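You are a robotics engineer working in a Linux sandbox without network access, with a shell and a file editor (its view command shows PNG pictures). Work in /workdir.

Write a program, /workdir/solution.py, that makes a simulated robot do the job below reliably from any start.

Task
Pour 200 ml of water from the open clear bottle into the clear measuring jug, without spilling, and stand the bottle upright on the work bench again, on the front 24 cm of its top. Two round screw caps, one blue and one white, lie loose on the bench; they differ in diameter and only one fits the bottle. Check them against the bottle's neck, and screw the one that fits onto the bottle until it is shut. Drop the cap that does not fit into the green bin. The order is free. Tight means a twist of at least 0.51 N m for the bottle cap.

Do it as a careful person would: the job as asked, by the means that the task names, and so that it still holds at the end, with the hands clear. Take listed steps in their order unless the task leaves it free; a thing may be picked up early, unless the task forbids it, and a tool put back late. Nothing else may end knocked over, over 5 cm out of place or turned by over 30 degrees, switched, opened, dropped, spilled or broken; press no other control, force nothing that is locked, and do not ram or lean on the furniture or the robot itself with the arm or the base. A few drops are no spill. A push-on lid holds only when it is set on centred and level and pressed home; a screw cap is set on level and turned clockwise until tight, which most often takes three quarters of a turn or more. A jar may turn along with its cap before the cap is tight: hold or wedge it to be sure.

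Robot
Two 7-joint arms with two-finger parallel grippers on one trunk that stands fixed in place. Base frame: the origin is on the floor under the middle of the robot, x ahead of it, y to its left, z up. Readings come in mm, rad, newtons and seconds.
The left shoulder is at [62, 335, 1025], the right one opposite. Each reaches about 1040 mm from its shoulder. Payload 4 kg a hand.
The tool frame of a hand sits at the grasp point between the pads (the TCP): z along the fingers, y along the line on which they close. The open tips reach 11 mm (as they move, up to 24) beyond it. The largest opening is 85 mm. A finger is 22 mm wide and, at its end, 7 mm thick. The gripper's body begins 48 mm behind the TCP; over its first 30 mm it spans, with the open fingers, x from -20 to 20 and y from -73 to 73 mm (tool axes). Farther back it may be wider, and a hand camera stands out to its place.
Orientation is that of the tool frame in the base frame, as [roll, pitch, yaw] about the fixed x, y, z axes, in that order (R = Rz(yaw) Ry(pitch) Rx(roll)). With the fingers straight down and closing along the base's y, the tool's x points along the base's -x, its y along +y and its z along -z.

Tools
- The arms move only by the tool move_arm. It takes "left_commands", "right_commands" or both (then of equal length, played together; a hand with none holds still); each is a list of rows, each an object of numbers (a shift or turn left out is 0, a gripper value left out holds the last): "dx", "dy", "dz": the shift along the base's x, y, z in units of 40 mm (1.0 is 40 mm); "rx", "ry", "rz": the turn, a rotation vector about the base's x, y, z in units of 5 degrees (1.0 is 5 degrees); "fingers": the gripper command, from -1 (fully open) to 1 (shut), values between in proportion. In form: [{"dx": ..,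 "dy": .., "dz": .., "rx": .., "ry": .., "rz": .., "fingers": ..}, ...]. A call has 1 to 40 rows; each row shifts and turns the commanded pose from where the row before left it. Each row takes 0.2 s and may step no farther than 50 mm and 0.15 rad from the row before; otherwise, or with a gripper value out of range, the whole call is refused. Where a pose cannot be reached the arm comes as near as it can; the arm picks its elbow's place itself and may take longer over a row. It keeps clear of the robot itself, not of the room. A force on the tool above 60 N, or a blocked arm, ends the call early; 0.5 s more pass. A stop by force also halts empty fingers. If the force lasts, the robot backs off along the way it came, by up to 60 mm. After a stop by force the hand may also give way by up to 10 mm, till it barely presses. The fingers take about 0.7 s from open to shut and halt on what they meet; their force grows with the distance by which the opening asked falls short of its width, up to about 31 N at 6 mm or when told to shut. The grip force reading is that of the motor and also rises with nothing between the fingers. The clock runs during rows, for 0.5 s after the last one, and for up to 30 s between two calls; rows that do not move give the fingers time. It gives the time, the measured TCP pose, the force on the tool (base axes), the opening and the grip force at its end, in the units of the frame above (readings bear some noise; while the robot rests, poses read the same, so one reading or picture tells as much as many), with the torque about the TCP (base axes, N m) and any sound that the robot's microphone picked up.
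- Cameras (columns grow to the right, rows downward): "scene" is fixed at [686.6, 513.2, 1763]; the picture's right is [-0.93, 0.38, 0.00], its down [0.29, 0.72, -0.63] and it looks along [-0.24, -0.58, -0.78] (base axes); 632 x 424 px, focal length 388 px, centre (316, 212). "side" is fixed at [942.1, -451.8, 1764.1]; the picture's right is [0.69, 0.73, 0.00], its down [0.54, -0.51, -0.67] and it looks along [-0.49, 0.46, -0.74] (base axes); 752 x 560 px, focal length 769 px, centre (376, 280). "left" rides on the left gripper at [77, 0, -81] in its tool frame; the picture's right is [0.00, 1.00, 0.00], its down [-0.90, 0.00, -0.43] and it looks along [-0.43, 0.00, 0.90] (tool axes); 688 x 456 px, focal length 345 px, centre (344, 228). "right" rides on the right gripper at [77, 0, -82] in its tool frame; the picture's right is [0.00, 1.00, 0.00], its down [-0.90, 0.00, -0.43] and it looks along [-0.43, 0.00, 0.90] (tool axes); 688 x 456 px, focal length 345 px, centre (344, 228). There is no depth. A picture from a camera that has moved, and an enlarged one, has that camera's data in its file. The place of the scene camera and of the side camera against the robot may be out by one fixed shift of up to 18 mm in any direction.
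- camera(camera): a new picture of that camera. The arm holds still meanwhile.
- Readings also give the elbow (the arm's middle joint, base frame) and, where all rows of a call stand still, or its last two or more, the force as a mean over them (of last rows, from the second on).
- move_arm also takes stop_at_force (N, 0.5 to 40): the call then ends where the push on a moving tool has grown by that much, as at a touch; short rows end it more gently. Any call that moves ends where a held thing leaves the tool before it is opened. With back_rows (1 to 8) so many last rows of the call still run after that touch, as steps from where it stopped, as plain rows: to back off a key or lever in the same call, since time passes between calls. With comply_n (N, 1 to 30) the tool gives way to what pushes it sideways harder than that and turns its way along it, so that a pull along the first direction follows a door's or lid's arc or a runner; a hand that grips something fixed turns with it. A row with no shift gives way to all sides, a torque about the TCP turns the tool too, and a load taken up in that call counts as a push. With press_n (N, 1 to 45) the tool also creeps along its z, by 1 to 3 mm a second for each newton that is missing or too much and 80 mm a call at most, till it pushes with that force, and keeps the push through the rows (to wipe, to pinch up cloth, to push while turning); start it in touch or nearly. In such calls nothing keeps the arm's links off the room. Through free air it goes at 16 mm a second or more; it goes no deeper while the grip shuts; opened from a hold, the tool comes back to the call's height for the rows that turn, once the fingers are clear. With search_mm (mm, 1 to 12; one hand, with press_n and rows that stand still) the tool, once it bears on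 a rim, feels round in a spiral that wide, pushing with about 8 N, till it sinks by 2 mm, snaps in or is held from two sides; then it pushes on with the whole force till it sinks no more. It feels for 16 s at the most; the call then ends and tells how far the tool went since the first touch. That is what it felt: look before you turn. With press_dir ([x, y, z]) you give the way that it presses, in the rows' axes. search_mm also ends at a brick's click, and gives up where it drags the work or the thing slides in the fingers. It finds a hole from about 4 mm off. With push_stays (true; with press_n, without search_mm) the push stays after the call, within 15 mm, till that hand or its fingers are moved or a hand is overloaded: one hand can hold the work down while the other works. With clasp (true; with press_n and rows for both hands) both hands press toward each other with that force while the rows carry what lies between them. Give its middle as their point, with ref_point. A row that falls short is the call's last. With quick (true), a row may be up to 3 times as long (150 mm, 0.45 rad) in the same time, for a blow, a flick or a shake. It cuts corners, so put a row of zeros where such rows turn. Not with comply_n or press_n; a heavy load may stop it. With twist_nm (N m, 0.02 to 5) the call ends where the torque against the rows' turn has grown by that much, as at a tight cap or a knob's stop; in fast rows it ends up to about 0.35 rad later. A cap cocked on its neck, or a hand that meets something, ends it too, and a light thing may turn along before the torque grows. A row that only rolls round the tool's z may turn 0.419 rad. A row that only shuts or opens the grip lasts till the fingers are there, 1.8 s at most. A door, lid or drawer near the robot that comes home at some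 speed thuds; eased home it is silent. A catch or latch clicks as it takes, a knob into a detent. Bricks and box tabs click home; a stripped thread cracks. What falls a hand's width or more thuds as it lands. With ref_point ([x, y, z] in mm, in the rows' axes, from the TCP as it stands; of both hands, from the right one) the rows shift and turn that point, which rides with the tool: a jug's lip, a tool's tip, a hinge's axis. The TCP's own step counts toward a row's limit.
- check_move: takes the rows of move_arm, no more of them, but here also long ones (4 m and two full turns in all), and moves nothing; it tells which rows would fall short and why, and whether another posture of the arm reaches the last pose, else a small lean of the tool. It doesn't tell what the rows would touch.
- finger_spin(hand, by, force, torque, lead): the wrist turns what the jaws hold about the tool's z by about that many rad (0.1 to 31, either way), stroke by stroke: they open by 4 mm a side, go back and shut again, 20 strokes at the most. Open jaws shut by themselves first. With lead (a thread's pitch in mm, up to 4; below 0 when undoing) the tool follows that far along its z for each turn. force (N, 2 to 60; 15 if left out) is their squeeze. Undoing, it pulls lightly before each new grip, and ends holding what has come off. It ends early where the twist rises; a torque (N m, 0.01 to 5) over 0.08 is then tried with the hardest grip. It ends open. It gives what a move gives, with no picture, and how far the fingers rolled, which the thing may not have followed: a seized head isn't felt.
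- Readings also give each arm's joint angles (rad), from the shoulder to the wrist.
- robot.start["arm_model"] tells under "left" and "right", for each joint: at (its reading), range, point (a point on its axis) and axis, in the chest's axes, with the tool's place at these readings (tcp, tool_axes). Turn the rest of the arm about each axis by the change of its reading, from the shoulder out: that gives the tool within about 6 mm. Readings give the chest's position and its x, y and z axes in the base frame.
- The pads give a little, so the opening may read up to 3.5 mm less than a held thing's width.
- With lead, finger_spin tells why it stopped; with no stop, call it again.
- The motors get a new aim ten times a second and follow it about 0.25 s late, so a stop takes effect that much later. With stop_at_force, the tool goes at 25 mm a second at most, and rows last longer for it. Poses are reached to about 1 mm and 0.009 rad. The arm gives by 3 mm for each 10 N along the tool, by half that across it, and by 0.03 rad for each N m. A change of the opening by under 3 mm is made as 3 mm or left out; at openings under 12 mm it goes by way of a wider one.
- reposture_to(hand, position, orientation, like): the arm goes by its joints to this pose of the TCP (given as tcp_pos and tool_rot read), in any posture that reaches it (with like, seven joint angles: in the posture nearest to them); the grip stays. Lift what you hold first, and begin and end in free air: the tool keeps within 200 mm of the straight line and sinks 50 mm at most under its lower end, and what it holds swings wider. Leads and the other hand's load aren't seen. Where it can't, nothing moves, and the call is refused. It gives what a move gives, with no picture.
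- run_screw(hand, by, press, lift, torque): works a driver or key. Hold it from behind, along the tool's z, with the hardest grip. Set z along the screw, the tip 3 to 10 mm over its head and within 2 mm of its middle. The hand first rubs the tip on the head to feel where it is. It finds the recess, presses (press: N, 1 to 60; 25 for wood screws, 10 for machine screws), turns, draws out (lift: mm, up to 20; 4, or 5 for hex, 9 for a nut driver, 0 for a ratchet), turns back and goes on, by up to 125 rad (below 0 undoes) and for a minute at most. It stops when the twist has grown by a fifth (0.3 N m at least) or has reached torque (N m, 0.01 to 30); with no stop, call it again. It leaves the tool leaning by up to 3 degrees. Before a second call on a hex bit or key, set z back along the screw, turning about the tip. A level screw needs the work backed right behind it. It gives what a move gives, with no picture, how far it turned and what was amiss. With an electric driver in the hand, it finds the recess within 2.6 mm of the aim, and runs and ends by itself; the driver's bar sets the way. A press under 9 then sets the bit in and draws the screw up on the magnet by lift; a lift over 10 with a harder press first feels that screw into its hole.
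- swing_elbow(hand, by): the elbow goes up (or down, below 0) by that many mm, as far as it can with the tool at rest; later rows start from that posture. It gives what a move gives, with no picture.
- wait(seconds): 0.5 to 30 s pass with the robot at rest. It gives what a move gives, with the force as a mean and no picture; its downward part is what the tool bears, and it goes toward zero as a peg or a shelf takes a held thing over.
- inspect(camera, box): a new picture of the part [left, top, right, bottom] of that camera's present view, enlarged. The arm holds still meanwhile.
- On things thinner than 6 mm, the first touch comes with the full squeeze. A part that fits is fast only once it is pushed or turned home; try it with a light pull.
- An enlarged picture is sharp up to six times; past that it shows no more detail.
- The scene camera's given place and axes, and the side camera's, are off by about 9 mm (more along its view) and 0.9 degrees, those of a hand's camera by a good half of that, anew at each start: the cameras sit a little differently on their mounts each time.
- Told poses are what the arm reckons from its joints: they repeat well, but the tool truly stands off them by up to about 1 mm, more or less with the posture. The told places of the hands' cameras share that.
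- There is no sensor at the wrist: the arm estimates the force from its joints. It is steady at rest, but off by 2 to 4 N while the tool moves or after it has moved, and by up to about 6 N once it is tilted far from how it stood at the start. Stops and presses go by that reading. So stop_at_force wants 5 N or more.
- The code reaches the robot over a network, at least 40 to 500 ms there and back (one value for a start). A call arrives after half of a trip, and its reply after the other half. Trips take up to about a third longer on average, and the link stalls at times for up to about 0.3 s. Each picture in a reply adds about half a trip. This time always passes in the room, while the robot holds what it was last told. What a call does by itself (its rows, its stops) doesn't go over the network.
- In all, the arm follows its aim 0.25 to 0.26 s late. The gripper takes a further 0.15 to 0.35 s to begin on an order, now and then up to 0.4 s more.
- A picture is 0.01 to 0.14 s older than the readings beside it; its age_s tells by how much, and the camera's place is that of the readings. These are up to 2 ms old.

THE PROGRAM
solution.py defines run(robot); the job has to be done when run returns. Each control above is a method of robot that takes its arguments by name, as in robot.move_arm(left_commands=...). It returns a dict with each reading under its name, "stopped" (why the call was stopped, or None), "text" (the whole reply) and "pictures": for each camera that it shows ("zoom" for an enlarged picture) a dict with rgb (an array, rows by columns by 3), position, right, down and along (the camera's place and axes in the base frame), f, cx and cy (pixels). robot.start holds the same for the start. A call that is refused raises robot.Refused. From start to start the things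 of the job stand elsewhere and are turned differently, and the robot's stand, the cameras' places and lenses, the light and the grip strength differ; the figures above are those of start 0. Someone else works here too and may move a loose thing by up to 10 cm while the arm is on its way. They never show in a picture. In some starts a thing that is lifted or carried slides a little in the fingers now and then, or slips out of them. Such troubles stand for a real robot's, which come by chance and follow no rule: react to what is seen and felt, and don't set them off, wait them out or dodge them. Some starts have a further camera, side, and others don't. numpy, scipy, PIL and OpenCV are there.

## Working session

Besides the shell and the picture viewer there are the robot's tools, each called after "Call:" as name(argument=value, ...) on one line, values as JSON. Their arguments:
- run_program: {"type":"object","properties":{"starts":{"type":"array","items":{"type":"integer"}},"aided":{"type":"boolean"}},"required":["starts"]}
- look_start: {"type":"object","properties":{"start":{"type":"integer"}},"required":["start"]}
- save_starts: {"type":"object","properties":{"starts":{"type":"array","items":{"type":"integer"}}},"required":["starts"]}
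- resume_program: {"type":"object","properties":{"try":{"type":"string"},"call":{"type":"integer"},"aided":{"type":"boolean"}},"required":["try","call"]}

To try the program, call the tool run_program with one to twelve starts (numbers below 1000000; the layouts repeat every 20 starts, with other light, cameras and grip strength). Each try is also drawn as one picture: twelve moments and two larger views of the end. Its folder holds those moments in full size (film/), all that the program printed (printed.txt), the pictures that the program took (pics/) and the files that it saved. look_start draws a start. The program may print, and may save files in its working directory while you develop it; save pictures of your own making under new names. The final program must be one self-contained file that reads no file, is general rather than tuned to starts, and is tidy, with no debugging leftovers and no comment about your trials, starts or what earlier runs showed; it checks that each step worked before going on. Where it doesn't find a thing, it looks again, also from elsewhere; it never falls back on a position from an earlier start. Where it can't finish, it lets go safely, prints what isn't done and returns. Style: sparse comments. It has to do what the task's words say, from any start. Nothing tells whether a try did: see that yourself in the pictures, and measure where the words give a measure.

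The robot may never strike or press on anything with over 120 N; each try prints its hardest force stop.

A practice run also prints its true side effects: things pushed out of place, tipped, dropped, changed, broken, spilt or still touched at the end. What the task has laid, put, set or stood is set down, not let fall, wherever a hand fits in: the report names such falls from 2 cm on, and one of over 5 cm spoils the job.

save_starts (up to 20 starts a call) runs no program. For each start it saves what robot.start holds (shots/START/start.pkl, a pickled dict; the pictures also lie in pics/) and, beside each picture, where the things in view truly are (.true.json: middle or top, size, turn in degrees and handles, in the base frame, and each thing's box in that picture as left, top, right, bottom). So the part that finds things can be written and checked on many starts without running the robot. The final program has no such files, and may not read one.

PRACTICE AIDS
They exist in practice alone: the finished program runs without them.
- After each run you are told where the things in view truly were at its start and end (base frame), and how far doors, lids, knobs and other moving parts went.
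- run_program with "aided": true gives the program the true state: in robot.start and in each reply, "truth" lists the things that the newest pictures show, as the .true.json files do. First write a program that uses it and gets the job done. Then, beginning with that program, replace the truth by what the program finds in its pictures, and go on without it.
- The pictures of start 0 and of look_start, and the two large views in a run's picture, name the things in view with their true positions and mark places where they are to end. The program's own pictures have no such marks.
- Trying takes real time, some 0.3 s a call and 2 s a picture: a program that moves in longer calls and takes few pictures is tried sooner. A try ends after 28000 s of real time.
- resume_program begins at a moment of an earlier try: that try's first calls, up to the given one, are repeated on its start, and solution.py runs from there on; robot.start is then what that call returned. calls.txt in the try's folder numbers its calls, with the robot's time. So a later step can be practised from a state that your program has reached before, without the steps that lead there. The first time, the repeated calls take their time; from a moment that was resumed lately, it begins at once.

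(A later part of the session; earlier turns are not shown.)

View /workdir/tmp/m1.png

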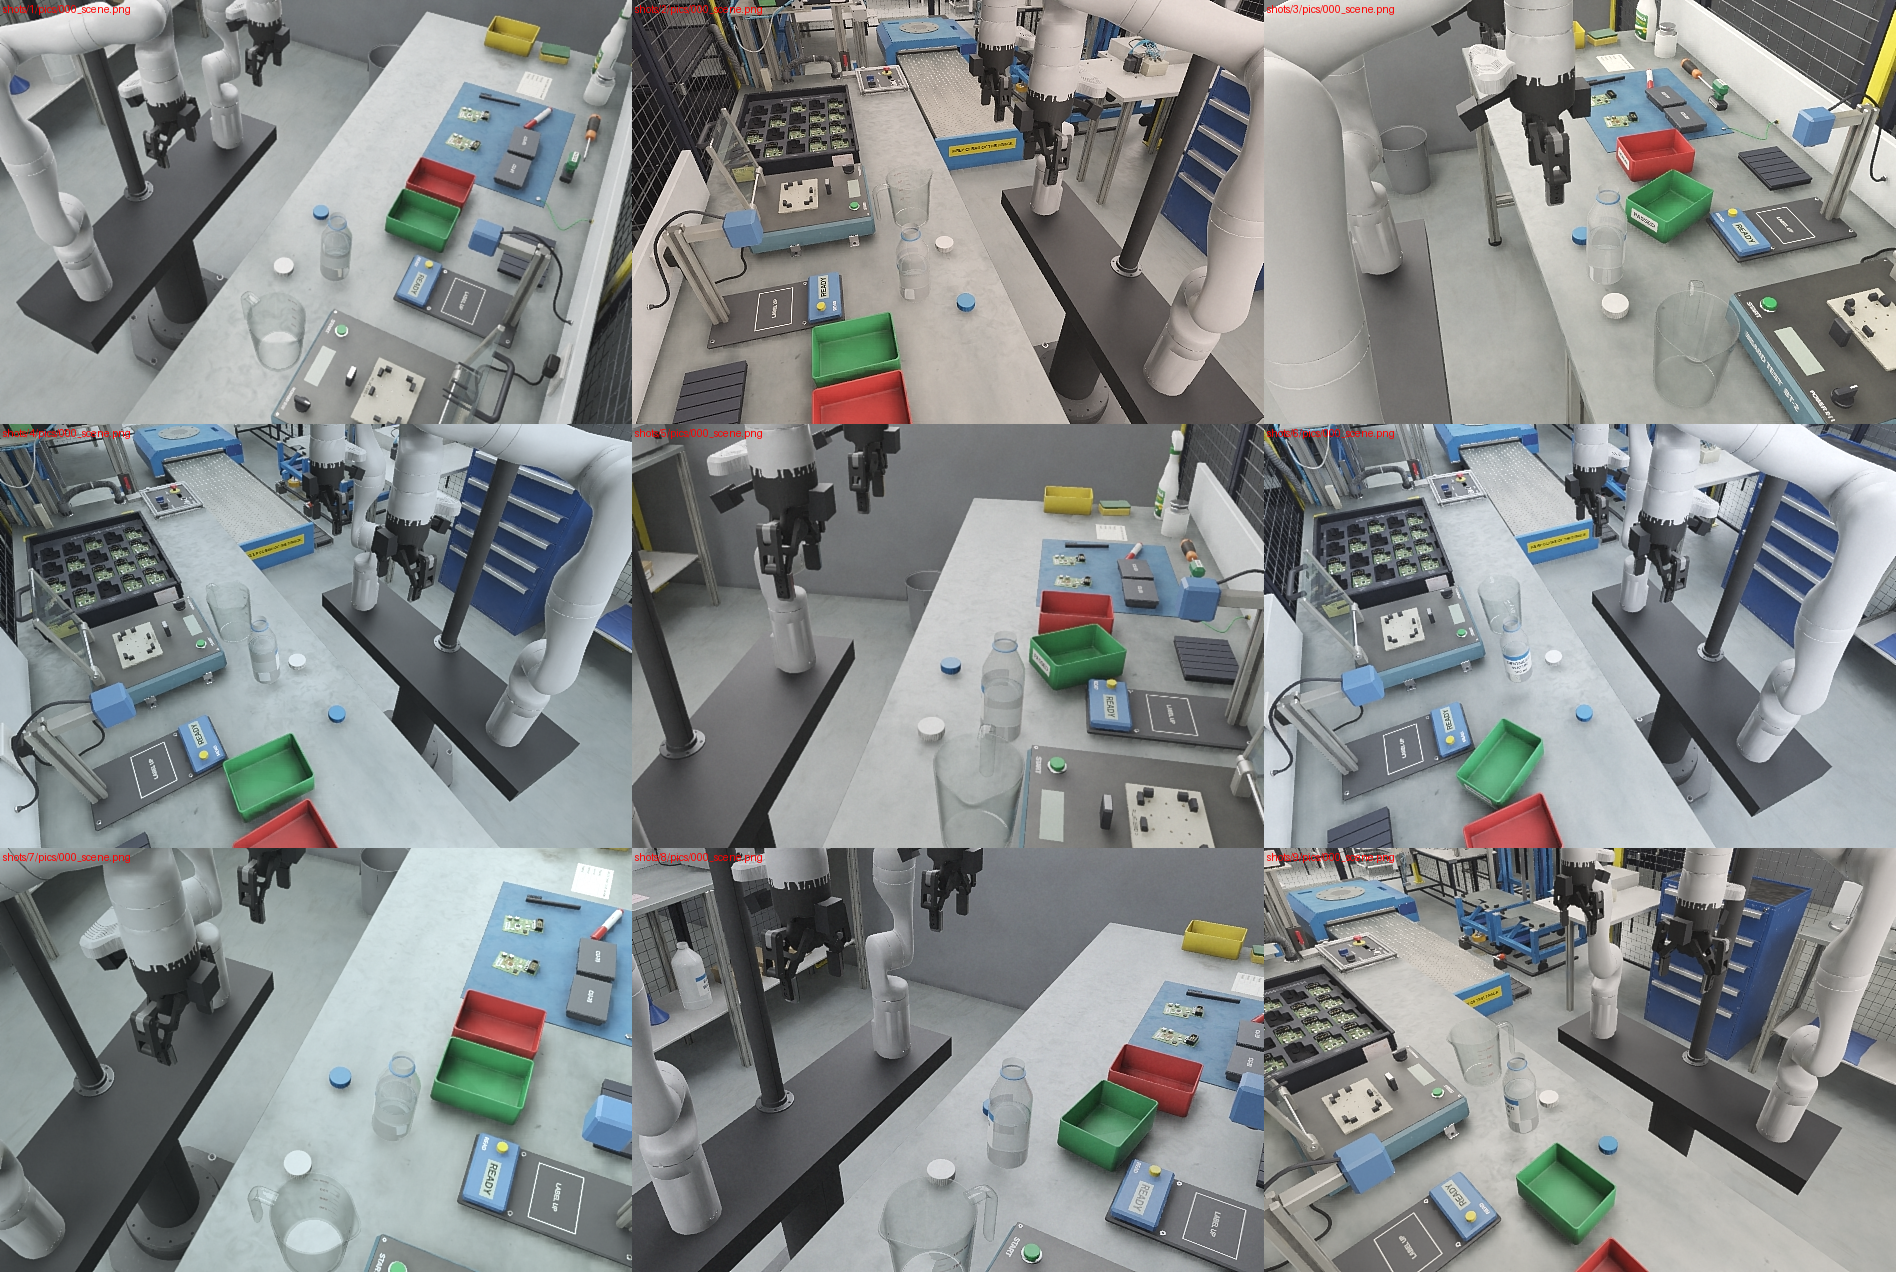

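View /workdir/tmp/m2.png

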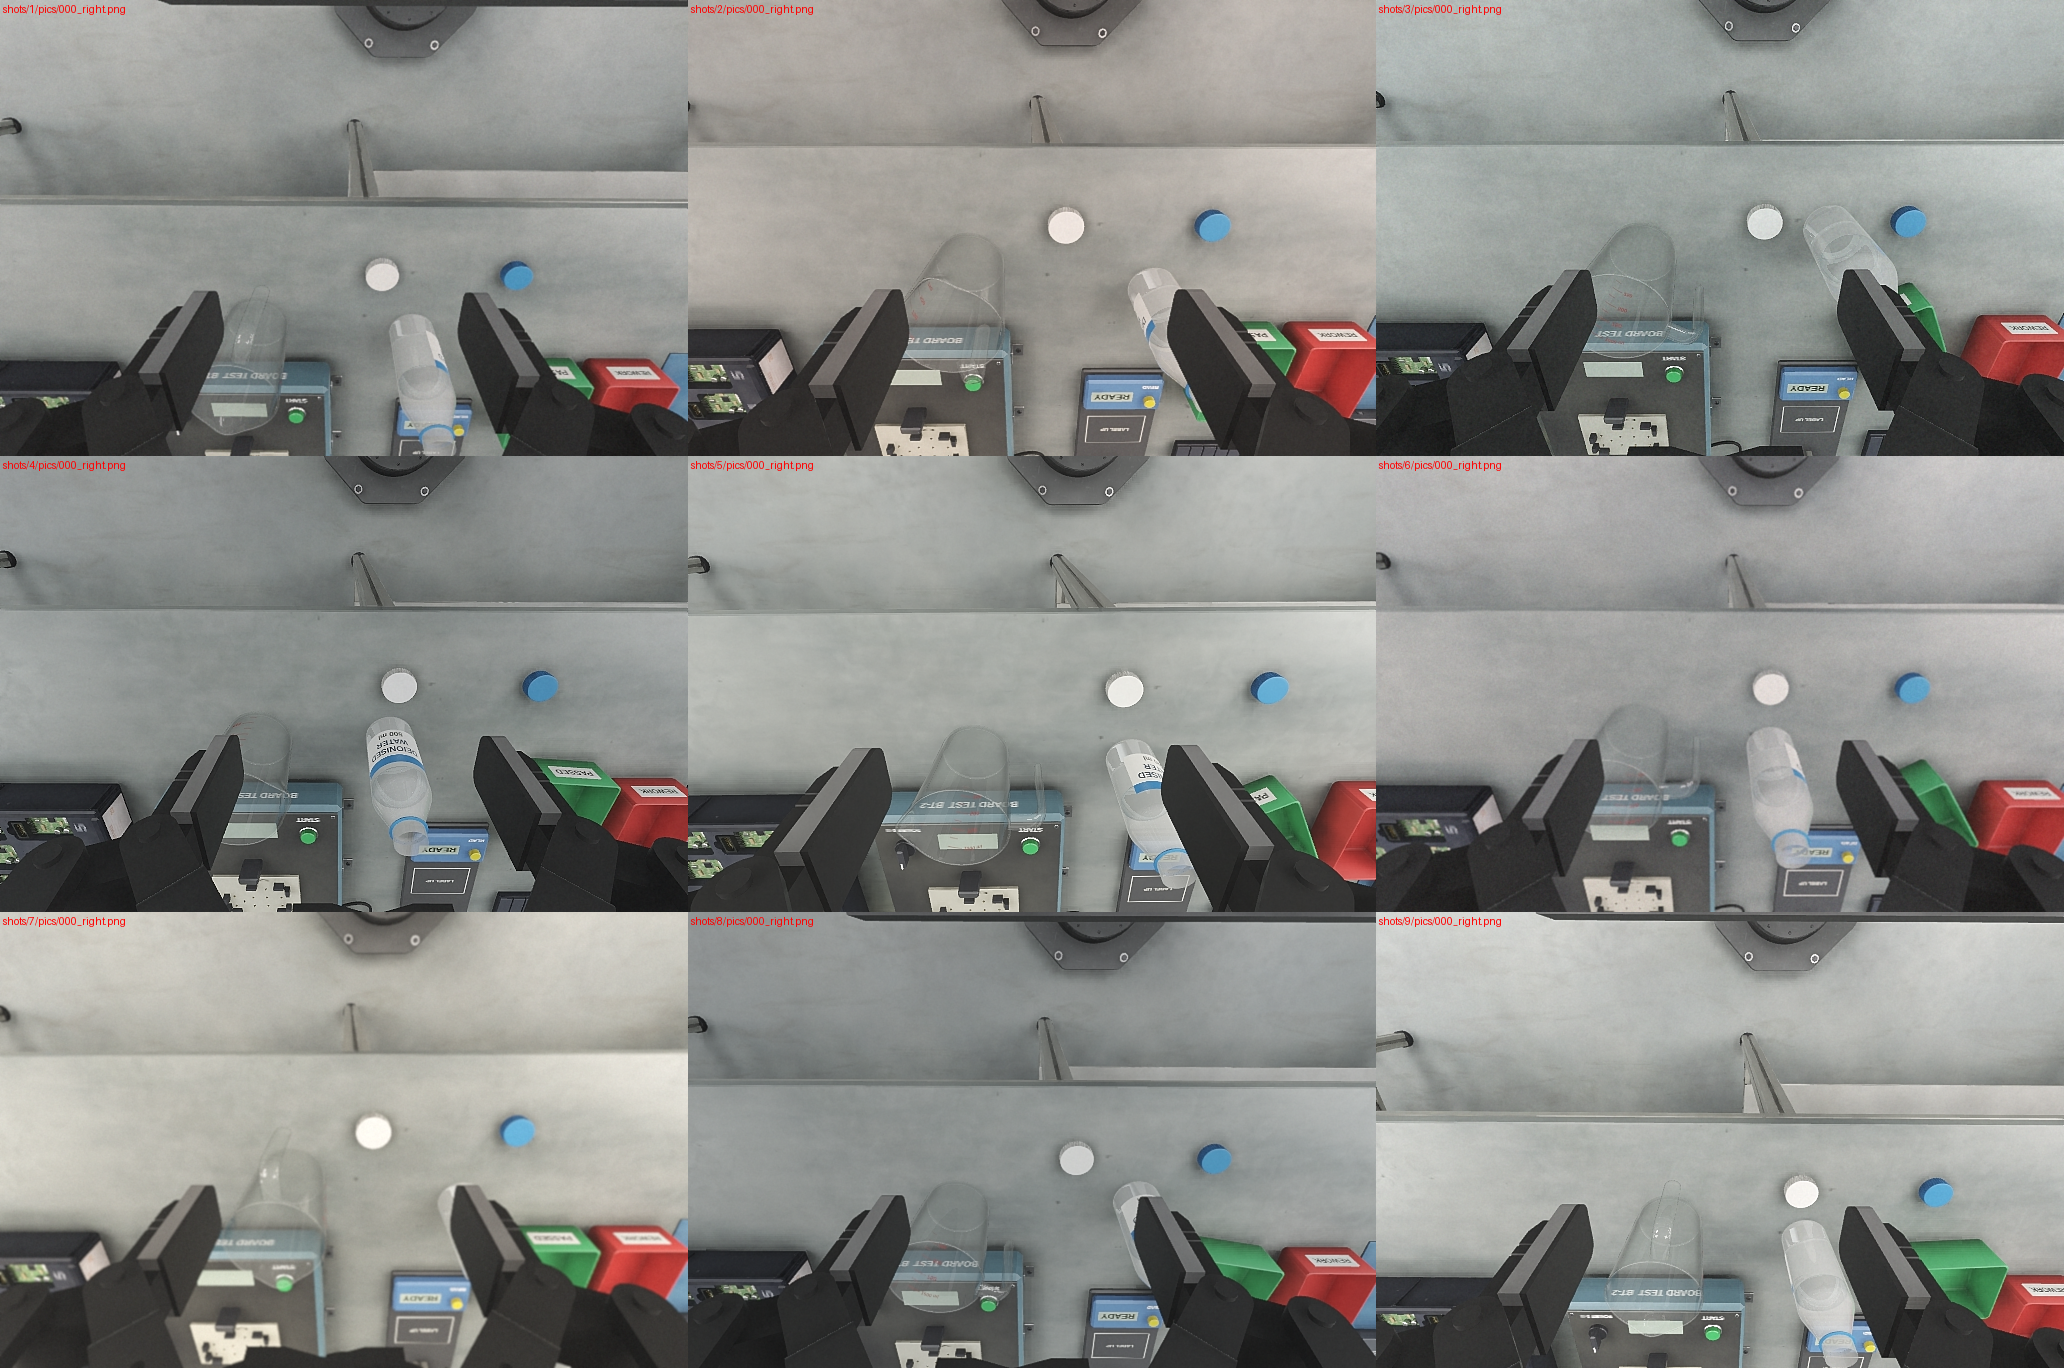

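```bash
cd /workdir; mkdir -p dev; cat > dev/kin.py <<'E'
import numpy as np
from scipy.spatial.transform import Rotation as Rot

def rotv(v):
    v = np.asarray(v, float)
    a = np.linalg.norm(v)
    if a < 1e-12:
        return np.eye(3)
    x, y, z = v / a
    K = np.array([[0, -z, y], [z, 0, -x], [-y, x, 0]])
    return np.eye(3) + np.sin(a) * K + (1 - np.cos(a)) * K @ K

def logv(R):
    return Rot.from_matrix(R).as_rotvec()

def aim(heading, dip, roll=0.0):
    """Tool axes: fingers toward heading, dipped below level (degrees), camera on top at roll 0."""
    h, d = np.radians([heading, dip])
    z = np.array([np.cos(h) * np.cos(d), np.sin(h) * np.cos(d), -np.sin(d)])
    y = np.array([np.sin(h), -np.cos(h), 0.0])
    return rotv(z * np.radians(roll)) @ np.column_stack([np.cross(y, z), y, z])

class Kin:
    def __init__(self, start, side):
        m = start['arm_model'][side]
        C = np.array(start['chest axes'], float).T
        c = np.array(start['chest position'], float)
        self.at = np.array(m['at']); self.lo, self.hi = np.array(m['range']).T
        self.pt = np.array(m['point']) @ C.T + c
        self.ax = np.array(m['axis']) @ C.T
        self.ax /= np.linalg.norm(self.ax, axis=1)[:, None]
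        self.tcp = C @ m['tcp'] + c
        self.R = Rot.from_matrix(C @ np.array(m['tool_axes']).T).as_matrix()
    def fk(self, q):
        R, t = np.eye(3), np.zeros(3)
        pts, axs = [], []
        for p, a, d in zip(self.pt, self.ax, q - self.at):
            pts.append(R @ p + t); axs.append(R @ a)
            J = rotv(a * d)
            t = t + R @ (p - J @ p); R = R @ J
        return R @ self.tcp + t, R @ self.R, np.array(pts), np.array(axs)
    def ik(self, p, R, q0, iters=80, margin=0.08):
        q = np.array(q0, float)
        for _ in range(iters):
            pc, Rc, pts, axs = self.fk(q)
            e = np.r_[(p - pc) / 300, logv(R @ Rc.T)]
            if np.abs(e).max() < 1e-3:
                return q, True
            J = np.vstack([np.cross(axs, pc - pts).T / 300, axs.T])
            for _ in range(3):
                dq = J.T @ np.linalg.solve(J @ J.T + 0.003 * np.eye(6), e)
                bad = ((q >= self.hi - margin) & (dq > 0)) | ((q <= self.lo + margin) & (dq < 0))
                if not bad.any(): break
                J[:, bad] = 0
            q = np.clip(q + dq * min(1, 0.3 / max(np.abs(dq).max(), 1e-9)), self.lo + margin, self.hi - margin)
        return q, False
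E
cat > tmp/k1.py <<'E'
import sys,pickle; sys.path.insert(0,'dev')
from kin import *
np.set_printoptions(precision=2,suppress=True,linewidth=200)
s=pickle.load(open('shots/0/start.pkl','rb'))
L=Kin(s,'left');Rr=Kin(s,'right')
print(aim(0,90),aim(0,0))
for b in [(589,-1),(492,12),(642,-76),(524,-120),(536,73)]:
  for h in (-20,-40,-60,-80):
    for dip in (0,20):
      o=[]
      for back in (0,120):
        R=aim(h,dip); p=np.array([*b,980.])-back*R[:,2]
        q0=np.array([0.5,0.6,0,2.0,0,-1.0,-0.5])
        q,ok=L.ik(p,R,q0)
        o.append(f'{ok} {q} {L.fk(q)[2][3].round()}')
      print(b,h,dip,*o)
E
python3 tmp/k1.py
```

```text
[[ 1.  0.  0.]
 [ 0. -1.  0.]
 [ 0.  0. -1.]] [[ 0.  0.  1.]
 [ 0. -1.  0.]
 [ 1.  0.  0.]]
(589, -1) -20 0 True [ 0.83  0.88  0.1   2.26 -0.42 -1.53 -0.07] [ 282.   95. 1294.] False [ 0.76  0.98 -0.36  2.45 -0.7  -1.96  0.06] [ 315.   94. 1262.]
(589, -1) -20 20 True [ 0.87  0.58  0.18  2.19 -0.41 -0.83  0.06] [ 213.  158. 1377.] True [ 0.6   0.36 -0.38  2.45 -0.74 -1.03  0.36] [ 185.  251. 1419.]
(589, -1) -40 0 True [ 0.54  0.88  0.16  2.28  0.26 -1.61 -0.12] [ 341.  168. 1293.] False [-0.66  1.89 -1.47  2.45  0.21 -1.02  1.77] [370. 585. 897.]
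(589, -1) -40 20 True [ 0.52  0.57  0.12  2.21  0.36 -0.89 -0.2 ] [ 259.  221. 1379.] False [-0.61  0.81 -1.4   2.45 -0.36 -0.84  1.  ] [ 301.  510. 1319.]
(589, -1) -60 0 True [ 0.3   0.89  0.2   2.09  0.85 -1.58 -0.23] [ 375.  236. 1287.] True [ 0.1   0.89  0.31  2.29  1.14 -1.8  -0.08] [ 388.  304. 1287.]
(589, -1) -60 20 True [ 0.26  0.63  0.09  2.04  1.06 -0.98 -0.47] [ 300.  271. 1365.] True [ 0.05  0.44  0.14  2.21  1.32 -1.11 -0.52] [ 241.  326. 1404.]
(589, -1) -80 0 True [ 0.16  0.96  0.17  1.75  1.3  -1.59 -0.45] [ 403.  280. 1264.] True [-0.05  0.96  0.23  1.8   1.5  -1.75 -0.4 ] [ 404.  352. 1266.]
(589, -1) -80 20 True [ 0.15  0.75  0.09  1.73  1.56 -1.19 -0.72] [ 344.  293. 1333.] True [-0.06  0.65  0.13  1.77  1.75 -1.36 -0.76] [ 313.  350. 1360.]
(492, 12) -20 0 False [ 0.67  0.97 -0.43  2.45 -0.59 -1.96  0.17] [ 336.  121. 1264.] False [ 1.24  1.02 -0.33  2.45 -1.3  -1.96 -0.21] [ 182.   -6. 1247.]
(492, 12) -20 20 True [ 1.01  0.5   0.1   2.43 -0.62 -1.02  0.09] [ 173.  160. 1393.] False [ 0.32  0.77 -1.51  2.45 -1.31 -1.84  0.72] [ 338.  249. 1330.]
(492, 12) -40 0 False [-0.31  1.88 -1.49  2.45  0.25 -1.41  1.76] [440. 464. 903.] False [-0.92  2.12 -1.15  2.45  0.74 -0.71  1.64] [273. 623. 810.]
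(492, 12) -40 20 False [-0.29  1.14 -1.45  2.45 -0.47 -1.28  1.24] [ 420.  448. 1208.] False [-1.02  0.09 -1.44  2.45  0.6  -0.42 -0.34] [  67.  361. 1444.]
(492, 12) -60 0 True [ 0.35  0.89  0.24  2.4   0.86 -1.8  -0.02] [ 371.  222. 1287.] False [-1.07  1.65 -1.32  2.45  0.59 -0.32  1.21] [251. 704. 998.]
(492, 12) -60 20 True [ 0.31  0.52  0.12  2.35  0.94 -1.1  -0.27] [ 263.  270. 1389.] False [-1.03  0.75 -1.31  2.45  0.94 -0.39  0.12] [ 196.  576. 1338.]
(492, 12) -80 0 True [ 0.19  0.9   0.22  2.09  1.32 -1.7  -0.2 ] [ 385.  273. 1287.] True [-0.07  0.9   0.31  2.11  1.62 -1.82 -0.13] [ 391.  358. 1284.]
(492, 12) -80 20 True [ 0.16  0.62  0.12  2.07  1.49 -1.21 -0.5 ] [ 302.  295. 1367.] True [-0.09  0.5   0.18  2.08  1.77 -1.38 -0.57] [ 263.  353. 1392.]
(642, -76) -20 0 True [ 0.89  0.91  0.13  1.96 -0.48 -1.28  0.03] [ 274.   74. 1282.] True [ 0.99  0.88  0.04  2.3  -0.62 -1.58 -0.04] [ 241.   62. 1294.]
(642, -76) -20 20 True [ 0.95  0.69  0.26  1.9  -0.55 -0.64  0.15] [ 220.  113. 1348.] True [ 1.07  0.46  0.2   2.19 -0.72 -0.76  0.27] [ 154.  169. 1402.]
(642, -76) -40 0 True [ 0.63  0.9   0.13  2.01  0.15 -1.36 -0.14] [ 330.  139. 1285.] True [ 0.58  0.89  0.15  2.39  0.21 -1.72 -0.08] [ 336.  156. 1290.]
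(642, -76) -40 20 True [ 0.61  0.66  0.1   1.94  0.27 -0.71 -0.21] [ 275.  184. 1356.] True [ 0.57  0.42  0.1   2.27  0.32 -0.79 -0.19] [ 208.  243. 1409.]
(642, -76) -60 0 True [ 0.4   0.94  0.14  1.85  0.74 -1.38 -0.32] [ 375.  202. 1273.] True [ 0.25  0.89  0.22  2.12  0.92 -1.63 -0.21] [ 380.  255. 1288.]
(642, -76) -60 20 True [ 0.35  0.72  0.02  1.79  1.02 -0.81 -0.57] [ 323.  240. 1340.] True [ 0.19  0.52  0.06  2.03  1.19 -0.95 -0.59] [ 268.  296. 1389.]
(642, -76) -80 0 True [ 0.25  1.03  0.11  1.51  1.21 -1.44 -0.59] [ 412.  245. 1240.] True [ 0.07  1.    0.17  1.64  1.37 -1.62 -0.53] [ 414.  310. 1252.]
(642, -76) -80 20 True [ 0.24  0.85  0.04  1.48  1.55 -1.07 -0.88] [ 369.  259. 1302.] True [ 0.06  0.73  0.08  1.58  1.68 -1.24 -0.89] [ 340.  318. 1339.]
(524, -120) -20 0 True [ 1.13  0.89  0.04  2.07 -0.77 -1.42  0.11] [ 205.   36. 1289.] True [ 1.29  0.88 -0.1   2.31 -1.01 -1.66  0.  ] [ 154.   19. 1292.]
(524, -120) -20 20 True [ 1.19  0.64  0.17  2.02 -0.91 -0.8   0.33] [ 158.   98. 1362.] True [ 1.34  0.44  0.06  2.23 -1.17 -0.96  0.46] [ 105.  157. 1406.]
(524, -120) -40 0 True [ 0.87  0.88  0.05  2.22 -0.14 -1.52 -0.03] [ 273.   87. 1294.] False [ 0.15  1.67 -1.29  2.45  0.27 -1.96  1.47] [476. 279. 989.]
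(524, -120) -40 20 True [ 0.89  0.59  0.08  2.15 -0.13 -0.82  0.01] [ 212.  153. 1375.] True [ 0.7   0.35 -0.23  2.45 -0.3  -0.9   0.19] [ 172.  243. 1421.]
(524, -120) -60 0 True [ 0.61  0.88  0.11  2.15  0.51 -1.52 -0.13] [ 329.  148. 1292.] True [ 0.07  0.94 -0.31  2.45  0.77 -1.56  0.33] [ 398.  313. 1275.]
(524, -120) -60 20 True [ 0.57  0.61  0.03  2.09  0.64 -0.86 -0.29] [ 265.  204. 1370.] True [ 0.4   0.38  0.05  2.36  0.85 -0.94 -0.34] [ 206.  274. 1415.]
(524, -120) -80 0 True [ 0.42  0.92  0.12  1.9   1.05 -1.49 -0.33] [ 369.  198. 1277.] True [ 0.21  0.9   0.2   2.05  1.28 -1.67 -0.23] [ 384.  266. 1285.]
(524, -120) -80 20 True [ 0.38  0.7   0.02  1.86  1.3  -0.99 -0.61] [ 313.  234. 1347.] True [ 0.17  0.54  0.06  1.99  1.52 -1.14 -0.66] [ 275.  298. 1385.]
(536, 73) -20 0 False [ 0.23  1.06 -0.63  2.45 -0.23 -1.96  0.47] [ 417.  253. 1234.] False [ 1.13  1.11 -0.15  2.45 -1.16 -1.96 -0.32] [ 226.   -7. 1214.]
(536, 73) -20 20 True [ 0.28  0.56 -0.5   2.45 -0.47 -1.15  0.33] [ 274.  275. 1383.] False [-0.21  0.49 -1.51  2.45 -1.19 -1.25  0.89] [ 247.  382. 1398.]
(536, 73) -40 0 False [-0.61  1.79 -1.46  2.45  0.18 -1.14  1.68] [392. 574. 939.] False [-1.16  1.9  -1.37  2.45  0.25 -0.44  1.74] [211. 700. 893.]
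(536, 73) -40 20 True [ 0.39  0.5   0.16  2.45  0.52 -1.08 -0.18] [ 249.  259. 1394.] False [-1.12  0.51 -1.39  2.45  0.53 -0.39  0.16] [ 138.  515. 1395.]
(536, 73) -60 0 True [ 0.17  0.89  0.28  2.28  1.05 -1.76 -0.1 ] [ 384.  281. 1288.] True [-0.13  0.92  0.39  2.39  1.45 -1.89  0.09] [ 392.  379. 1279.]
(536, 73) -60 20 True [ 0.13  0.56  0.16  2.24  1.18 -1.14 -0.38] [ 283.  306. 1381.] True [-0.14  0.39  0.24  2.33  1.54 -1.27 -0.46] [ 220.  358. 1413.]
(536, 73) -80 0 True [ 0.05  0.92  0.23  1.94  1.44 -1.73 -0.31] [ 397.  320. 1277.] True [-0.19  0.94  0.3   1.91  1.69 -1.86 -0.28] [ 394.  400. 1272.]
(536, 73) -80 20 True [ 0.03  0.67  0.15  1.92  1.63 -1.31 -0.58] [ 323.  326. 1353.] True [-0.2   0.59  0.2   1.89  1.86 -1.49 -0.64] [ 291.  382. 1373.]
```

```bash
cd /workdir; cat > tmp/k2.py <<'E'
import sys,pickle; sys.path.insert(0,'dev')
from kin import *
np.set_printoptions(precision=2,suppress=True,linewidth=200)
s=pickle.load(open('shots/0/start.pkl','rb'))
L=Kin(s,'left');Rr=Kin(s,'right')
# right camera looking at jug from the right/front
for j in [(587,-279),(512,-298),(562,-393),(518,-191),(614,-323)]:
  for h in (0,30,60,80):
    for dip,zc in ((0,1040),(10,1080),):
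        R=aim(h,dip); cam=np.array([*j,zc])-260*np.array([np.cos(np.radians(h)),np.sin(np.radians(h)),0])
        p=cam-R@[77,0,-81]
        q0=np.array([0.5,0.6,0,2.0,0,-1.0,-0.5])
        q0=np.array([0.2,0.6,0,2.0,0,-1.0,-0.5]) 
        q,ok=Rr.ik(p,R,q0)
        print(j,h,dip,p.round(),ok,q,Rr.fk(q)[2][3].round())
print(Rr.fk(Rr.at)[1])
E
python3 tmp/k2.py
```

```text
(587, -279) 0 0 [ 408. -279.  963.] False [ 1.08  1.52 -0.07  2.45 -1.6  -1.96 -0.88] [ 262.   38. 1044.]
(587, -279) 0 10 [ 393. -279.  990.] False [ 0.33  0.71 -1.26  2.45 -1.64 -1.96  0.38] [ 317. -253. 1349.]
(587, -279) 30 0 [ 432. -368.  963.] False [-1.9   1.76 -1.32  2.45  1.93 -0.03 -0.05] [ -86. -719.  954.]
(587, -279) 30 10 [ 419. -376.  990.] False [-1.92  1.33 -1.4   2.45  2.18 -0.14 -0.62] [ -90. -708. 1132.]
(587, -279) 60 0 [ 498. -434.  963.] True [-0.69  1.01  0.35  1.78  1.82 -1.96 -0.27] [ 332. -564. 1245.]
(587, -279) 60 10 [ 490. -447.  990.] True [-0.74  0.83  0.31  1.78  1.92 -1.82 -0.42] [ 288. -545. 1306.]
(587, -279) 80 0 [ 556. -455.  963.] True [-0.8   1.19 -0.05  1.15  2.04 -1.96 -0.72] [ 329. -613. 1181.]
(587, -279) 80 10 [ 553. -470.  990.] True [-0.76  1.06  0.06  1.13  2.07 -1.96 -0.77] [ 323. -587. 1228.]
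(512, -298) 0 0 [ 333. -298.  963.] False [ 1.32  1.89 -0.36  2.45 -2.09 -1.96 -1.33] [164.  57. 897.]
(512, -298) 0 10 [ 318. -298.  990.] False [ 0.87  0.61 -1.19  2.45 -2.19 -1.96  0.06] [ 220. -154. 1372.]
(512, -298) 30 0 [ 357. -388.  963.] False [-2.21  1.66 -1.22  2.45  2.97 -0.34 -1.05] [-198. -661.  993.]
(512, -298) 30 10 [ 344. -395.  990.] False [-2.25  1.32 -1.39  2.45  2.86 -0.42 -1.23] [-202. -641. 1134.]
(512, -298) 60 0 [ 422. -453.  963.] True [-0.85  0.99  0.34  1.87  2.02 -1.96 -0.14] [ 288. -600. 1253.]
(512, -298) 60 10 [ 415. -466.  990.] True [-0.86  0.81  0.36  1.87  2.08 -1.87 -0.29] [ 255. -567. 1313.]
(512, -298) 80 0 [ 481. -474.  963.] True [-0.92  1.13 -0.07  1.32  2.19 -1.96 -0.59] [ 284. -637. 1205.]
(512, -298) 80 10 [ 478. -489.  990.] True [-0.89  0.99  0.03  1.31  2.21 -1.96 -0.63] [ 279. -607. 1254.]
(562, -393) 0 0 [ 383. -393.  963.] False [-2.39  2.12 -1.06  2.45  0.27  0.08  2.03] [-210. -572.  810.]
(562, -393) 0 10 [ 368. -393.  990.] False [-2.25  1.37 -1.68  2.45  0.78  0.2   0.53] [-208. -642. 1114.]
(562, -393) 30 0 [ 407. -482.  963.] True [-1.24  0.93  0.1   2.28  1.83 -1.64  0.08] [ 163. -651. 1276.]
(562, -393) 30 10 [ 394. -490.  990.] True [-1.32  0.67  0.04  2.28  1.9  -1.48 -0.17] [ 120. -586. 1353.]
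(562, -393) 60 0 [ 472. -548.  963.] True [-1.01  1.08  0.14  1.46  1.98 -1.96 -0.49] [ 255. -647. 1221.]
(562, -393) 60 10 [ 465. -561.  990.] True [-0.95  0.95  0.27  1.45  2.   -1.96 -0.55] [ 256. -612. 1268.]
(562, -393) 80 0 [ 531. -569.  963.] True [-1.13  1.47 -0.82  0.71  2.63 -1.96 -1.17] [ 231. -712. 1072.]
(562, -393) 80 10 [ 528. -584.  990.] True [-1.13  1.36 -0.85  0.67  2.73 -1.96 -1.22] [ 226. -706. 1116.]
(518, -191) 0 0 [ 339. -191.  963.] False [ 1.33  1.23 -0.47  2.45 -1.92 -1.96 -0.6 ] [ 162.   53. 1167.]
(518, -191) 0 10 [ 324. -191.  990.] False [ 1.12  0.83 -0.88  2.45 -1.99 -1.96 -0.14] [ 201.  -57. 1312.]
(518, -191) 30 0 [ 363. -280.  963.] False [-1.99  1.86 -1.11  2.45  2.97 -0.24 -0.86] [-114. -695.  908.]
(518, -191) 30 10 [ 350. -288.  990.] False [-1.98  1.24 -1.4   2.45  2.66 -0.37 -1.13] [-109. -688. 1167.]
(518, -191) 60 0 [ 428. -346.  963.] True [-0.63  0.97  0.41  2.16  1.92 -1.9   0.07] [ 338. -539. 1261.]
(518, -191) 60 10 [ 421. -359.  990.] True [-0.69  0.72  0.36  2.17  1.98 -1.73 -0.16] [ 272. -513. 1339.]
(518, -191) 80 0 [ 487. -367.  963.] True [-0.61  1.04  0.22  1.64  2.   -1.96 -0.34] [ 354. -542. 1238.]
(518, -191) 80 10 [ 484. -382.  990.] True [-0.62  0.88  0.23  1.63  2.07 -1.88 -0.46] [ 321. -523. 1292.]
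(614, -323) 0 0 [ 435. -323.  963.] False [ 0.94  1.9   0.36  2.45 -1.42 -1.96 -1.35] [299. -12. 888.]
(614, -323) 0 10 [ 420. -323.  990.] False [-1.1   0.32 -1.82  2.45 -1.3  -0.97  1.02] [ 106. -450. 1426.]
(614, -323) 30 0 [ 459. -412.  963.] True [-1.06  0.95  0.02  2.42  1.59 -1.58  0.23] [ 224. -631. 1269.]
(614, -323) 30 10 [ 446. -420.  990.] True [-1.19  0.66 -0.11  2.43  1.64 -1.33 -0.05] [ 152. -572. 1357.]
(614, -323) 60 0 [ 524. -478.  963.] True [-0.76  1.06  0.29  1.59  1.8  -1.96 -0.42] [ 322. -587. 1230.]
(614, -323) 60 10 [ 517. -491.  990.] True [-0.77  0.9   0.29  1.59  1.89 -1.86 -0.54] [ 293. -565. 1284.]
(614, -323) 80 0 [ 583. -499.  963.] True [-0.89  1.32 -0.27  0.85  2.15 -1.96 -0.95] [ 313. -649. 1131.]
(614, -323) 80 10 [ 580. -514.  990.] True [-0.87  1.2  -0.19  0.83  2.18 -1.96 -0.99] [ 309. -632. 1178.]
[[-1. -0.  0.]
 [-0.  1.  0.]
 [-0.  0. -1.]]
```

```bash
cd /workdir; cat > dev/exp_lib.py <<'E'
import pickle, time
np.set_printoptions(precision=2, suppress=True, linewidth=200)
class X:
    def __init__(s, robot):
        s.r = robot; s.last = robot.start; s.log = []; s.truth = {}
        s.note('start', robot.start)
    def note(s, name, rep):
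        if 'left_tcp_pos' in rep: s.last = rep
        for t in rep.get('truth', []) or []:
            s.truth[t['name']] = t
        s.log.append((name, {k: v for k, v in rep.items()}))
        return rep
    def call(s, name, tag=None, **k):
        rep = getattr(s.r, name)(**k)
        s.note(tag or name, rep)
        if rep.get('stopped'): print('STOPPED', name, rep['stopped'])
        return rep
    def pose(s, side):
        return np.array(s.last[side + '_tcp_pos']), Rot.from_euler('xyz', s.last[side + '_tool_rot']).as_matrix()
    def go(s, side, p=None, R=None, mm=40, rad=0.12, fingers=None, **k):
        p0, R0 = s.pose(side)
        d = np.zeros(3) if p is None else np.array(p) - p0
        w = np.zeros(3) if R is None else logv(R @ R0.T)
        if 'ref_point' in k: k['ref_point'] = [float(v) for v in k['ref_point']]
        n = max(1, int(np.ceil(max(np.linalg.norm(d) / mm, np.linalg.norm(w) / rad))))
        row = dict(zip(('dx', 'dy', 'dz', 'rx', 'ry', 'rz'), map(float, np.r_[d / 40, np.degrees(w) / 5] / n)))
        if fingers is not None: row['fingers'] = fingers
        while n > 0:
            rep = s.call('move_arm', **{side + '_commands': [row] * min(n, 40)}, **k); n -= 40
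            if rep.get('stopped'): break
        return rep
    def grip(s, side, f):
        return s.call('move_arm', **{side + '_commands': [{'fingers': f}]})
    def post(s, side, p, R, like=None):
        k = {} if like is None else {'like': [float(v) for v in like]}
        return s.call('reposture_to', hand=side, position=[float(v) for v in p], orientation=[float(v) for v in Rot.from_matrix(R).as_euler('xyz')], **k)
    def show(s, side, tag=''):
        l = s.last
        print(tag, 't', l['time_s'], side, l[side + '_tcp_pos'], l[side + '_tool_rot'], 'F', l[side + '_ft_force'], 'T', l[side + '_ft_torque'], 'w', l[side + '_grip_width'], l[side + '_finger_force'], 'q', l[side + '_joint angles'])
    def save(s):
        pickle.dump(s.log, open('log.pkl', 'wb'))
def hd(h): return np.array([np.cos(np.radians(h)), np.sin(np.radians(h)), 0])
CAM = np.array([77, 0, -81.])
E
cat > dev/e1.py <<'E'
def run(robot):
    x = X(robot)
    try:
        print(robot.start.get('truth'))
        b = np.array(x.truth['water bottle']['centre']); j = np.array(x.truth['measuring jug']['centre'])
        # right: look at bottle from the front
        R = aim(30, 50, 180); cam = np.r_[b[:2], 1080] - 300 * hd(30)
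        rep = x.go('right', cam - R @ CAM, R); print(rep['text']); print(rep.keys(), rep['pictures'].keys()); x.show('right')
        rep = x.call('camera', camera='right'); print(rep['text'], rep.keys())
        rep = x.call('inspect', camera='right', box=[244, 128, 444, 428]); print(rep['text'], {k: v for k, v in rep['pictures']['zoom'].items() if k != 'rgb'}, rep['pictures']['zoom']['rgb'].shape)
        R = aim(45, 50, 180); cam = np.r_[j[:2], 1040] - 290 * hd(45)
        x.go('right', cam - R @ CAM, R); x.show('right')
        x.call('camera', camera='right')
        x.call('inspect', camera='right', box=[244, 128, 444, 428])
        R = aim(-60, 15); p = np.r_[b[:2], 985] - 130 * R[:, 2]
        rep = x.post('left', p + [0, 0, 200], R, [0.2, 0.5, 0.1, 2.2, 1.2, -1.1, -0.5]); print(rep['text'])
        x.go('left', p, R); x.show('left')
        x.call('camera', camera='left')
        x.go('left', np.r_[b[:2], 985], R, mm=20); x.show('left')
        x.call('camera', camera='left')
        x.call('wait', seconds=1); x.show('left')
        rep = x.grip('left', 1); x.show('left'); print(rep['text'])
        x.go('left', np.r_[b[:2], 1085], R, mm=15); x.show('left')
        x.call('wait', seconds=1); x.show('left')
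        x.call('camera', camera='left')
        x.call('camera', camera='right')
        print(x.truth)
    finally:
        x.save()
E
cat dev/kin.py dev/exp_lib.py dev/e1.py > solution.py
```

```text
(no output)
```

Call:
run_program(starts=[0], aided=true)

```text
start 0: the program ran to its end; ended at 31 s after 17 calls; force stops 0; side effects: water bottle is still touched; picture: runs/002_start0/film.png
truly, at the start (base frame, mm): water bottle middle [589.0, -1.0, 979.0], turned 41.0 degrees; measuring jug middle [587.0, -279.0, 952.0], turned -86.0 degrees; bench front edge top [500.0, -100.0, 880.0], turned 180.0 degrees; canister cap middle [480.0, -80.0, 888.0], turned 180.0 degrees; passed bin middle [657.0, 162.0, 910.0], turned 44.0 degrees; bottle cap middle [480.0, 120.0, 888.0], turned 180.0 degrees
truly, at the end (base frame, mm): water bottle middle [590.0, 0.0, 1079.0], turned 42.0 degrees; measuring jug middle [587.0, -279.0, 952.0], turned -86.0 degrees; bench front edge top [500.0, -100.0, 880.0], turned 180.0 degrees; canister cap middle [480.0, -80.0, 888.0], turned 180.0 degrees; passed bin middle [657.0, 162.0, 910.0], turned 44.0 degrees; tester power switch middle [697.0, -390.0, 966.0], turned to 0.0 degrees (shut 0.0, open 90.0); bottle cap middle [480.0, 120.0, 888.0], turned 180.0 degrees; green start button middle [695.0, -210.0, 961.0], slid to -0.0 (shut 0.0, open 4.0); yellow read button middle [795.0, 72.0, 914.0], slid to -0.0 (shut 0.0, open 4.0); circuit board middle [717.0, -649.0, 918.0], turned 179.0 degrees; rework bin middle [730.0, 335.0, 910.0], turned 180.0 degrees; circuit board middle [791.0, -648.0, 918.0], turned -179.0 degrees
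truly, parts that move: green start button slides from 0 (shut) to 4 (open) mm: -0 at the start, -0 to -0 on the way, -0 at the end; tester power switch turns from 0 (shut) to 90 (open) degrees: 0 at the start, 0 to 0 on the way, 0 at the end; yellow read button slides from 0 (shut) to 4 (open) mm: -0 at the start, -0 to -0 on the way, -0 at the end
24, -1.503, 0.749, 1.99, 1.14, 1.566, 3.063]
right_elbow: [171.8, -733.9, 1058.1]
left joints allow a turn about the tool's z of: [4.363, -6.109]
chest position: [-0.1, -0.0, 1024.7]
chest axes: [[1.0, 0.0, 0.0], [0.0, 1.0, 0.0], [0.0, 0.0, 1.0]]
 t 28.9 left [589.5, -0.6, 1085.2] [3.14, -1.309, -1.046] F [0.6, 0.6, -4.8] T [0.23, -0.3, -0.63] w 70.0 30.4 q [0.133, 0.45, -0.068, 1.984, 1.175, -0.895, -0.654]
 t 30.6 left [589.4, -0.7, 1084.9] [3.136, -1.311, -1.044] F [0.6, 0.7, -4.6] T [0.28, -0.28, -0.63] w 70.0 30.9 q [0.133, 0.452, -0.068, 1.984, 1.175, -0.897, -0.654]
{'water bottle': {'name': 'water bottle', 'centre': [590.0, 0.0, 1079.0], 'size': [72.0, 72.0, 198.0], 'yaw': 42.0, 'tilt': 0, 'foot_top_z': [980.0, 1178.0]}, 'measuring jug': {'name': 'measuring jug', 'centre': [587.0, -279.0, 952.0], 'size': [173.0, 120.0, 145.0], 'yaw': -86.0, 'tilt': 0, 'foot_top_z': [880.0, 1025.0], 'handles': [[593.0, -359.0, 960.0]]}, 'bench front edge': {'name': 'bench front edge', 'top': [500.0, -100.0, 880.0], 'size': [230.0, 2000.0], 'yaw': 180.0}, 'canister cap': {'name': 'canister cap', 'centre': [480.0, -80.0, 888.0], 'size': [48.0, 48.0, 16.0], 'yaw': 180.0, 'tilt': 0, 'foot_top_z': [880.0, 896.0]}, 'passed bin': {'name': 'passed bin', 'centre': [657.0, 162.0, 910.0], 'size': [160.0, 115.0, 60.0], 'yaw': 44.0, 'tilt': 0, 'foot_top_z': [880.0, 940.0]}, 'bottle cap': {'name': 'bottle cap', 'centre': [480.0, 120.0, 888.0], 'size':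 [42.0, 42.0, 16.0], 'yaw': 180.0, 'tilt': 0, 'foot_top_z': [880.0, 896.0]}, 'green start button': {'name': 'green start button', 'centre': [695.0, -210.0, 961.0], 'handles': [[695.0, -210.0, 966.0]], 'moves': 'slides', 'axis': [0.0, 0.0, -1.0], 'now': -0.0, 'shut_open': [0.0, 4.0]}, 'tester power switch': {'name': 'tester power switch', 'centre': [697.0, -390.0, 966.0], 'handles': [[697.0, -390.0, 973.0]], 'moves': 'turns', 'axis': [0.0, 0.0, -1.0], 'pivot': [697.0, -390.0, 955.0], 'now': 0.0, 'shut_open': [0.0, 90.0]}, 'yellow read button': {'name': 'yellow read button', 'centre': [795.0, 72.0, 914.0], 'handles': [[795.0, 72.0, 919.0]], 'moves': 'slides', 'axis': [0.0, 0.0, -1.0], 'now': -0.0, 'shut_open': [0.0, 4.0]}, 'circuit board': {'name': 'circuit board', 'centre': [791.0, -648.0, 918.0], 'size': [58.0, 92.0, 14.0], 'yaw': -179.0, 'tilt': 0, 'foot_top_z': [911.0, 924.0]}, 'rework bin': {'name': 'rework bin', 'centre': [730.0, 335.0, 910.0], 'size': [160.0, 115.0, 60.0], 'yaw': 180.0, 'tilt': 0, 'foot_top_z': [880.0, 940.0]}}
```

```bash
cd /workdir; ls runs/002_start0 runs/002_start0/pics; cat runs/002_start0/calls.txt | cut -c1-200; head -c 6000 runs/002_start0/printed.txt | tail -n +2 | cut -c1-400
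```

```text
runs/002_start0:
calls.txt
film
film.png
log.pkl
pics
printed.txt
solution.py

runs/002_start0/pics:
000_left.json
000_left.png
000_right.json
000_right.png
000_scene.json
000_scene.png
000_side.json
000_side.png
002_right.json
002_right.png
003_zoom.json
003_zoom.png
006_right.json
006_right.png
007_zoom.json
007_zoom.png
011_left.json
011_left.png
013_left.json
013_left.png
020_left.json
020_left.png
021_right.json
021_right.png
1 2.3 s move_arm
2 2.4 s camera
3 2.6 s inspect
4 6.9 s move_arm
5 7.0 s camera
6 7.2 s inspect
7 19.1 s reposture_to
8 21.1 s move_arm
9 21.2 s camera
10 23.3 s move_arm
11 23.4 s camera
12 25.2 s wait
13 26.9 s move_arm
14 28.9 s move_arm
15 30.6 s wait
16 30.7 s camera
17 30.9 s camera
time_s: 2.3
left_tcp_pos: [344.8, 149.5, 1235.8]
left_tool_rot: [-3.142, 0.0, 3.14]
left_ft_force: [-0.1, 0.0, -0.1]
left_ft_torque: [0.01, -0.04, 0.06]
left_grip_width: 85.2
left_finger_force: 0.1
left_joint angles: [0.476, 0.098, -0.099, 1.143, 0.01, 1.901, 2.571]
left_elbow: [99.3, 315.9, 1443.9]
right_tcp_pos: [425.5, -95.4, 1068.1]
right_tool_rot: [-3.136, 0.694, -2.613]
right_ft_force: [0.7, -1.5, 0.4]
right_ft_torque: [-0.04, 0.47, 0.19]
right_grip_width: 85.2
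right_finger_force: 0.0
right_joint angles: [0.539, -0.108, -0.059, 2.131, 0.106, 0.429, 2.986]
right_elbow: [23.1, -357.9, 1442.9]
right joints allow a turn about the tool's z of: [6.283, -0.175]
chest position: [-0.1, -0.0, 1024.7]
chest axes: [[1.0, 0.0, 0.0], [0.0, 1.0, 0.0], [0.0, 0.0, 1.0]]
dict_keys(['stopped', 'text', 'time_s', 'left_tcp_pos', 'left_tool_rot', 'left_ft_force', 'left_ft_torque', 'left_grip_width', 'left_finger_force', 'left_joint angles', 'left_elbow', 'right_tcp_pos', 'right_tool_rot', 'right_ft_force', 'right_ft_torque', 'right_grip_width', 'right_finger_force', 'right_joint angles', 'right_elbow', "right joints allow a turn about the tool's z of", 'chest position
 t 2.3 right [425.5, -95.4, 1068.1] [-3.136, 0.694, -2.613] F [0.7, -1.5, 0.4] T [-0.04, 0.47, 0.19] w 85.2 0.0 q [0.539, -0.108, -0.059, 2.131, 0.106, 0.429, 2.986]
taken dict_keys(['stopped', 'text', 'taken', 'truth', 'pictures'])
1.52 times; it has an f, cx and cy of its own {'position': array([ 329.1, -151.2, 1080.2]), 'right': array([-0.5 ,  0.87, -0.  ]), 'down': array([0.36, 0.21, 0.91]), 'along': array([ 0.79,  0.45, -0.42]), 'f': 524.1, 'cx': 344.0, 'cy': 152.0, 'age_s': 0.014} (456, 688, 3)
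 t 6.9 right [460.9, -405.9, 1026.8] [3.132, 0.702, -2.363] F [1.5, 0.1, 1.5] T [-0.3, 0.68, 0.11] w 85.2 0.0 q [1.824, -1.503, 0.749, 1.99, 1.141, 1.566, 3.061]
time_s: 19.1
left_tcp_pos: [526.6, 107.9, 1219.1]
left_tool_rot: [-3.124, -1.309, -1.065]
left_ft_force: [0.9, 2.0, 1.6]
left_ft_torque: [0.37, -0.16, -0.68]
left_grip_width: 85.2
left_finger_force: 0.2
left_joint angles: [-0.075, 0.094, 0.049, 1.953, 1.632, -1.101, -1.159]
left_elbow: [99.0, 338.0, 1444.2]
right_tcp_pos: [460.8, -406.0, 1026.9]
right_tool_rot: [3.132, 0.702, -2.363]
right_ft_force: [-0.6, 0.0, 0.5]
right_ft_torque: [-0.31, 0.42, 0.0]
right_grip_width: 85.2
right_finger_force: 0.1
right_joint angles: [1.824, -1.503, 0.749, 1.99, 1.141, 1.566, 3.063]
right_elbow: [171.8, -733.9, 1058.1]
chest position: [-0.1, -0.0, 1024.7]
chest axes: [[1.0, 0.0, 0.0], [0.0, 1.0, 0.0], [0.0, 0.0, 1.0]]
 t 21.1 left [525.7, 108.1, 1018.1] [3.126, -1.309, -1.031] F [0.4, 1.0, 2.3] T [0.47, 0.07, -0.57] w 85.2 0.0 q [-0.101, 0.511, 0.024, 2.262, 1.286, -1.197, -0.374]
 t 23.3 left [588.7, -1.7, 985.1] [3.126, -1.307, -1.035] F [-0.7, 1.8, 1.5] T [0.35, -0.13, -0.61] w 85.2 0.0 q [0.145, 0.674, -0.056, 2.058, 1.004, -1.031, -0.339]
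 t 25.2 left [588.5, -1.3, 985.2] [3.126, -1.307, -1.035] F [-0.6, 1.9, 1.7] T [0.36, -0.11, -0.63] w 85.2 0.0 q [0.145, 0.674, -0.056, 2.059, 1.002, -1.033, -0.339]
 t 26.9 left [588.4, -1.4, 985.2] [3.13, -1.307, -1.038] F [-0.9, 1.9, 1.7] T [0.33, -0.08, -0.6] w 70.0 30.8 q [0.145, 0.674, -0.056, 2.059, 1.0, -1.033, -0.337]
time_s: 26.9
left_tcp_pos: [588.4, -1.4, 985.2]
left_tool_rot: [3.13, -1.307, -1.038]
left_ft_force: [-0.9, 1.9, 1.7]
left_mean force: [-0.65, 1.79, 1.76]
left_ft_torque: [0.33, -0.08, -0.6]
left_grip_width: 70.0
left_finger_force: 30.8
left_joint angles: [0.145, 0.674, -0.056, 2.059, 1.0, -1.033, -0.337]
left_elbow: [319.9, 297.0, 1354.2]
right_tcp_pos: [460.8, -405.9, 1026.9]
right_tool_rot: [3.132, 0.702, -2.363]
right_ft_force: [0.6, -0.5, 1.0]
right_mean force: [0.62, -0.55, 0.96]
right_ft_torque: [-0.24, 0.59, 0.16]
right_grip_width: 85.2
right_finger_force: 0.1
right_joint angles: [1.824, -1.503, 0.749, 1.99, 1.14, 1.566, 3.063]
right_elbow: [171.8, -733.9, 1058.1]
left joints allow a turn about the tool's z of: [4.363, -6.109]
chest position: [-0.1, -0.0, 1024.7]
chest axes: [[1.0, 0.0, 0.0], [0.0, 1.0, 0.0], [0.0, 0.0, 1.0]]
 t 28.9 left [589.5, -0.6, 1085.2] [3.14, -1.309, -1.046] F [0.6, 0.6, -4.8] T [0.23, -0.3, -0.63] w 70.0 30.4 q [0.133, 0.45, -0.068, 1.984, 1.175, -0.895, -0.654]
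 t 30.6 left [589.4, -0.7, 1084.9] [3.136, -1.311, -1.044] F [0.6, 0.7, -4.6] T [0.28, -0.28, -0.63] w 70.0 30.9 q [0.133, 0.452, -0.068, 1.984, 1.175, -0.897, -0.654]
{'water bottle': {'name': 'water bottle', 'centre': [590.0, 0.0, 1079.0], 'size': [72.0, 72.0, 198.0], 'yaw': 42.0, 'tilt': 0, 'foot_top_z': [980.0, 1178.0]}, 'measuring jug': {'name': 'measuring jug', 'centre': [587.0, -279.0, 952.0], 'size': [173.0, 120.0, 145.0], 'yaw': -86.0, 'tilt': 0, 'foot_top_z': [880.0, 1025.0], 'handles': [[593.0, -359.0, 960.0]]}, 'bench front edge': {'name': 'bench fro
```

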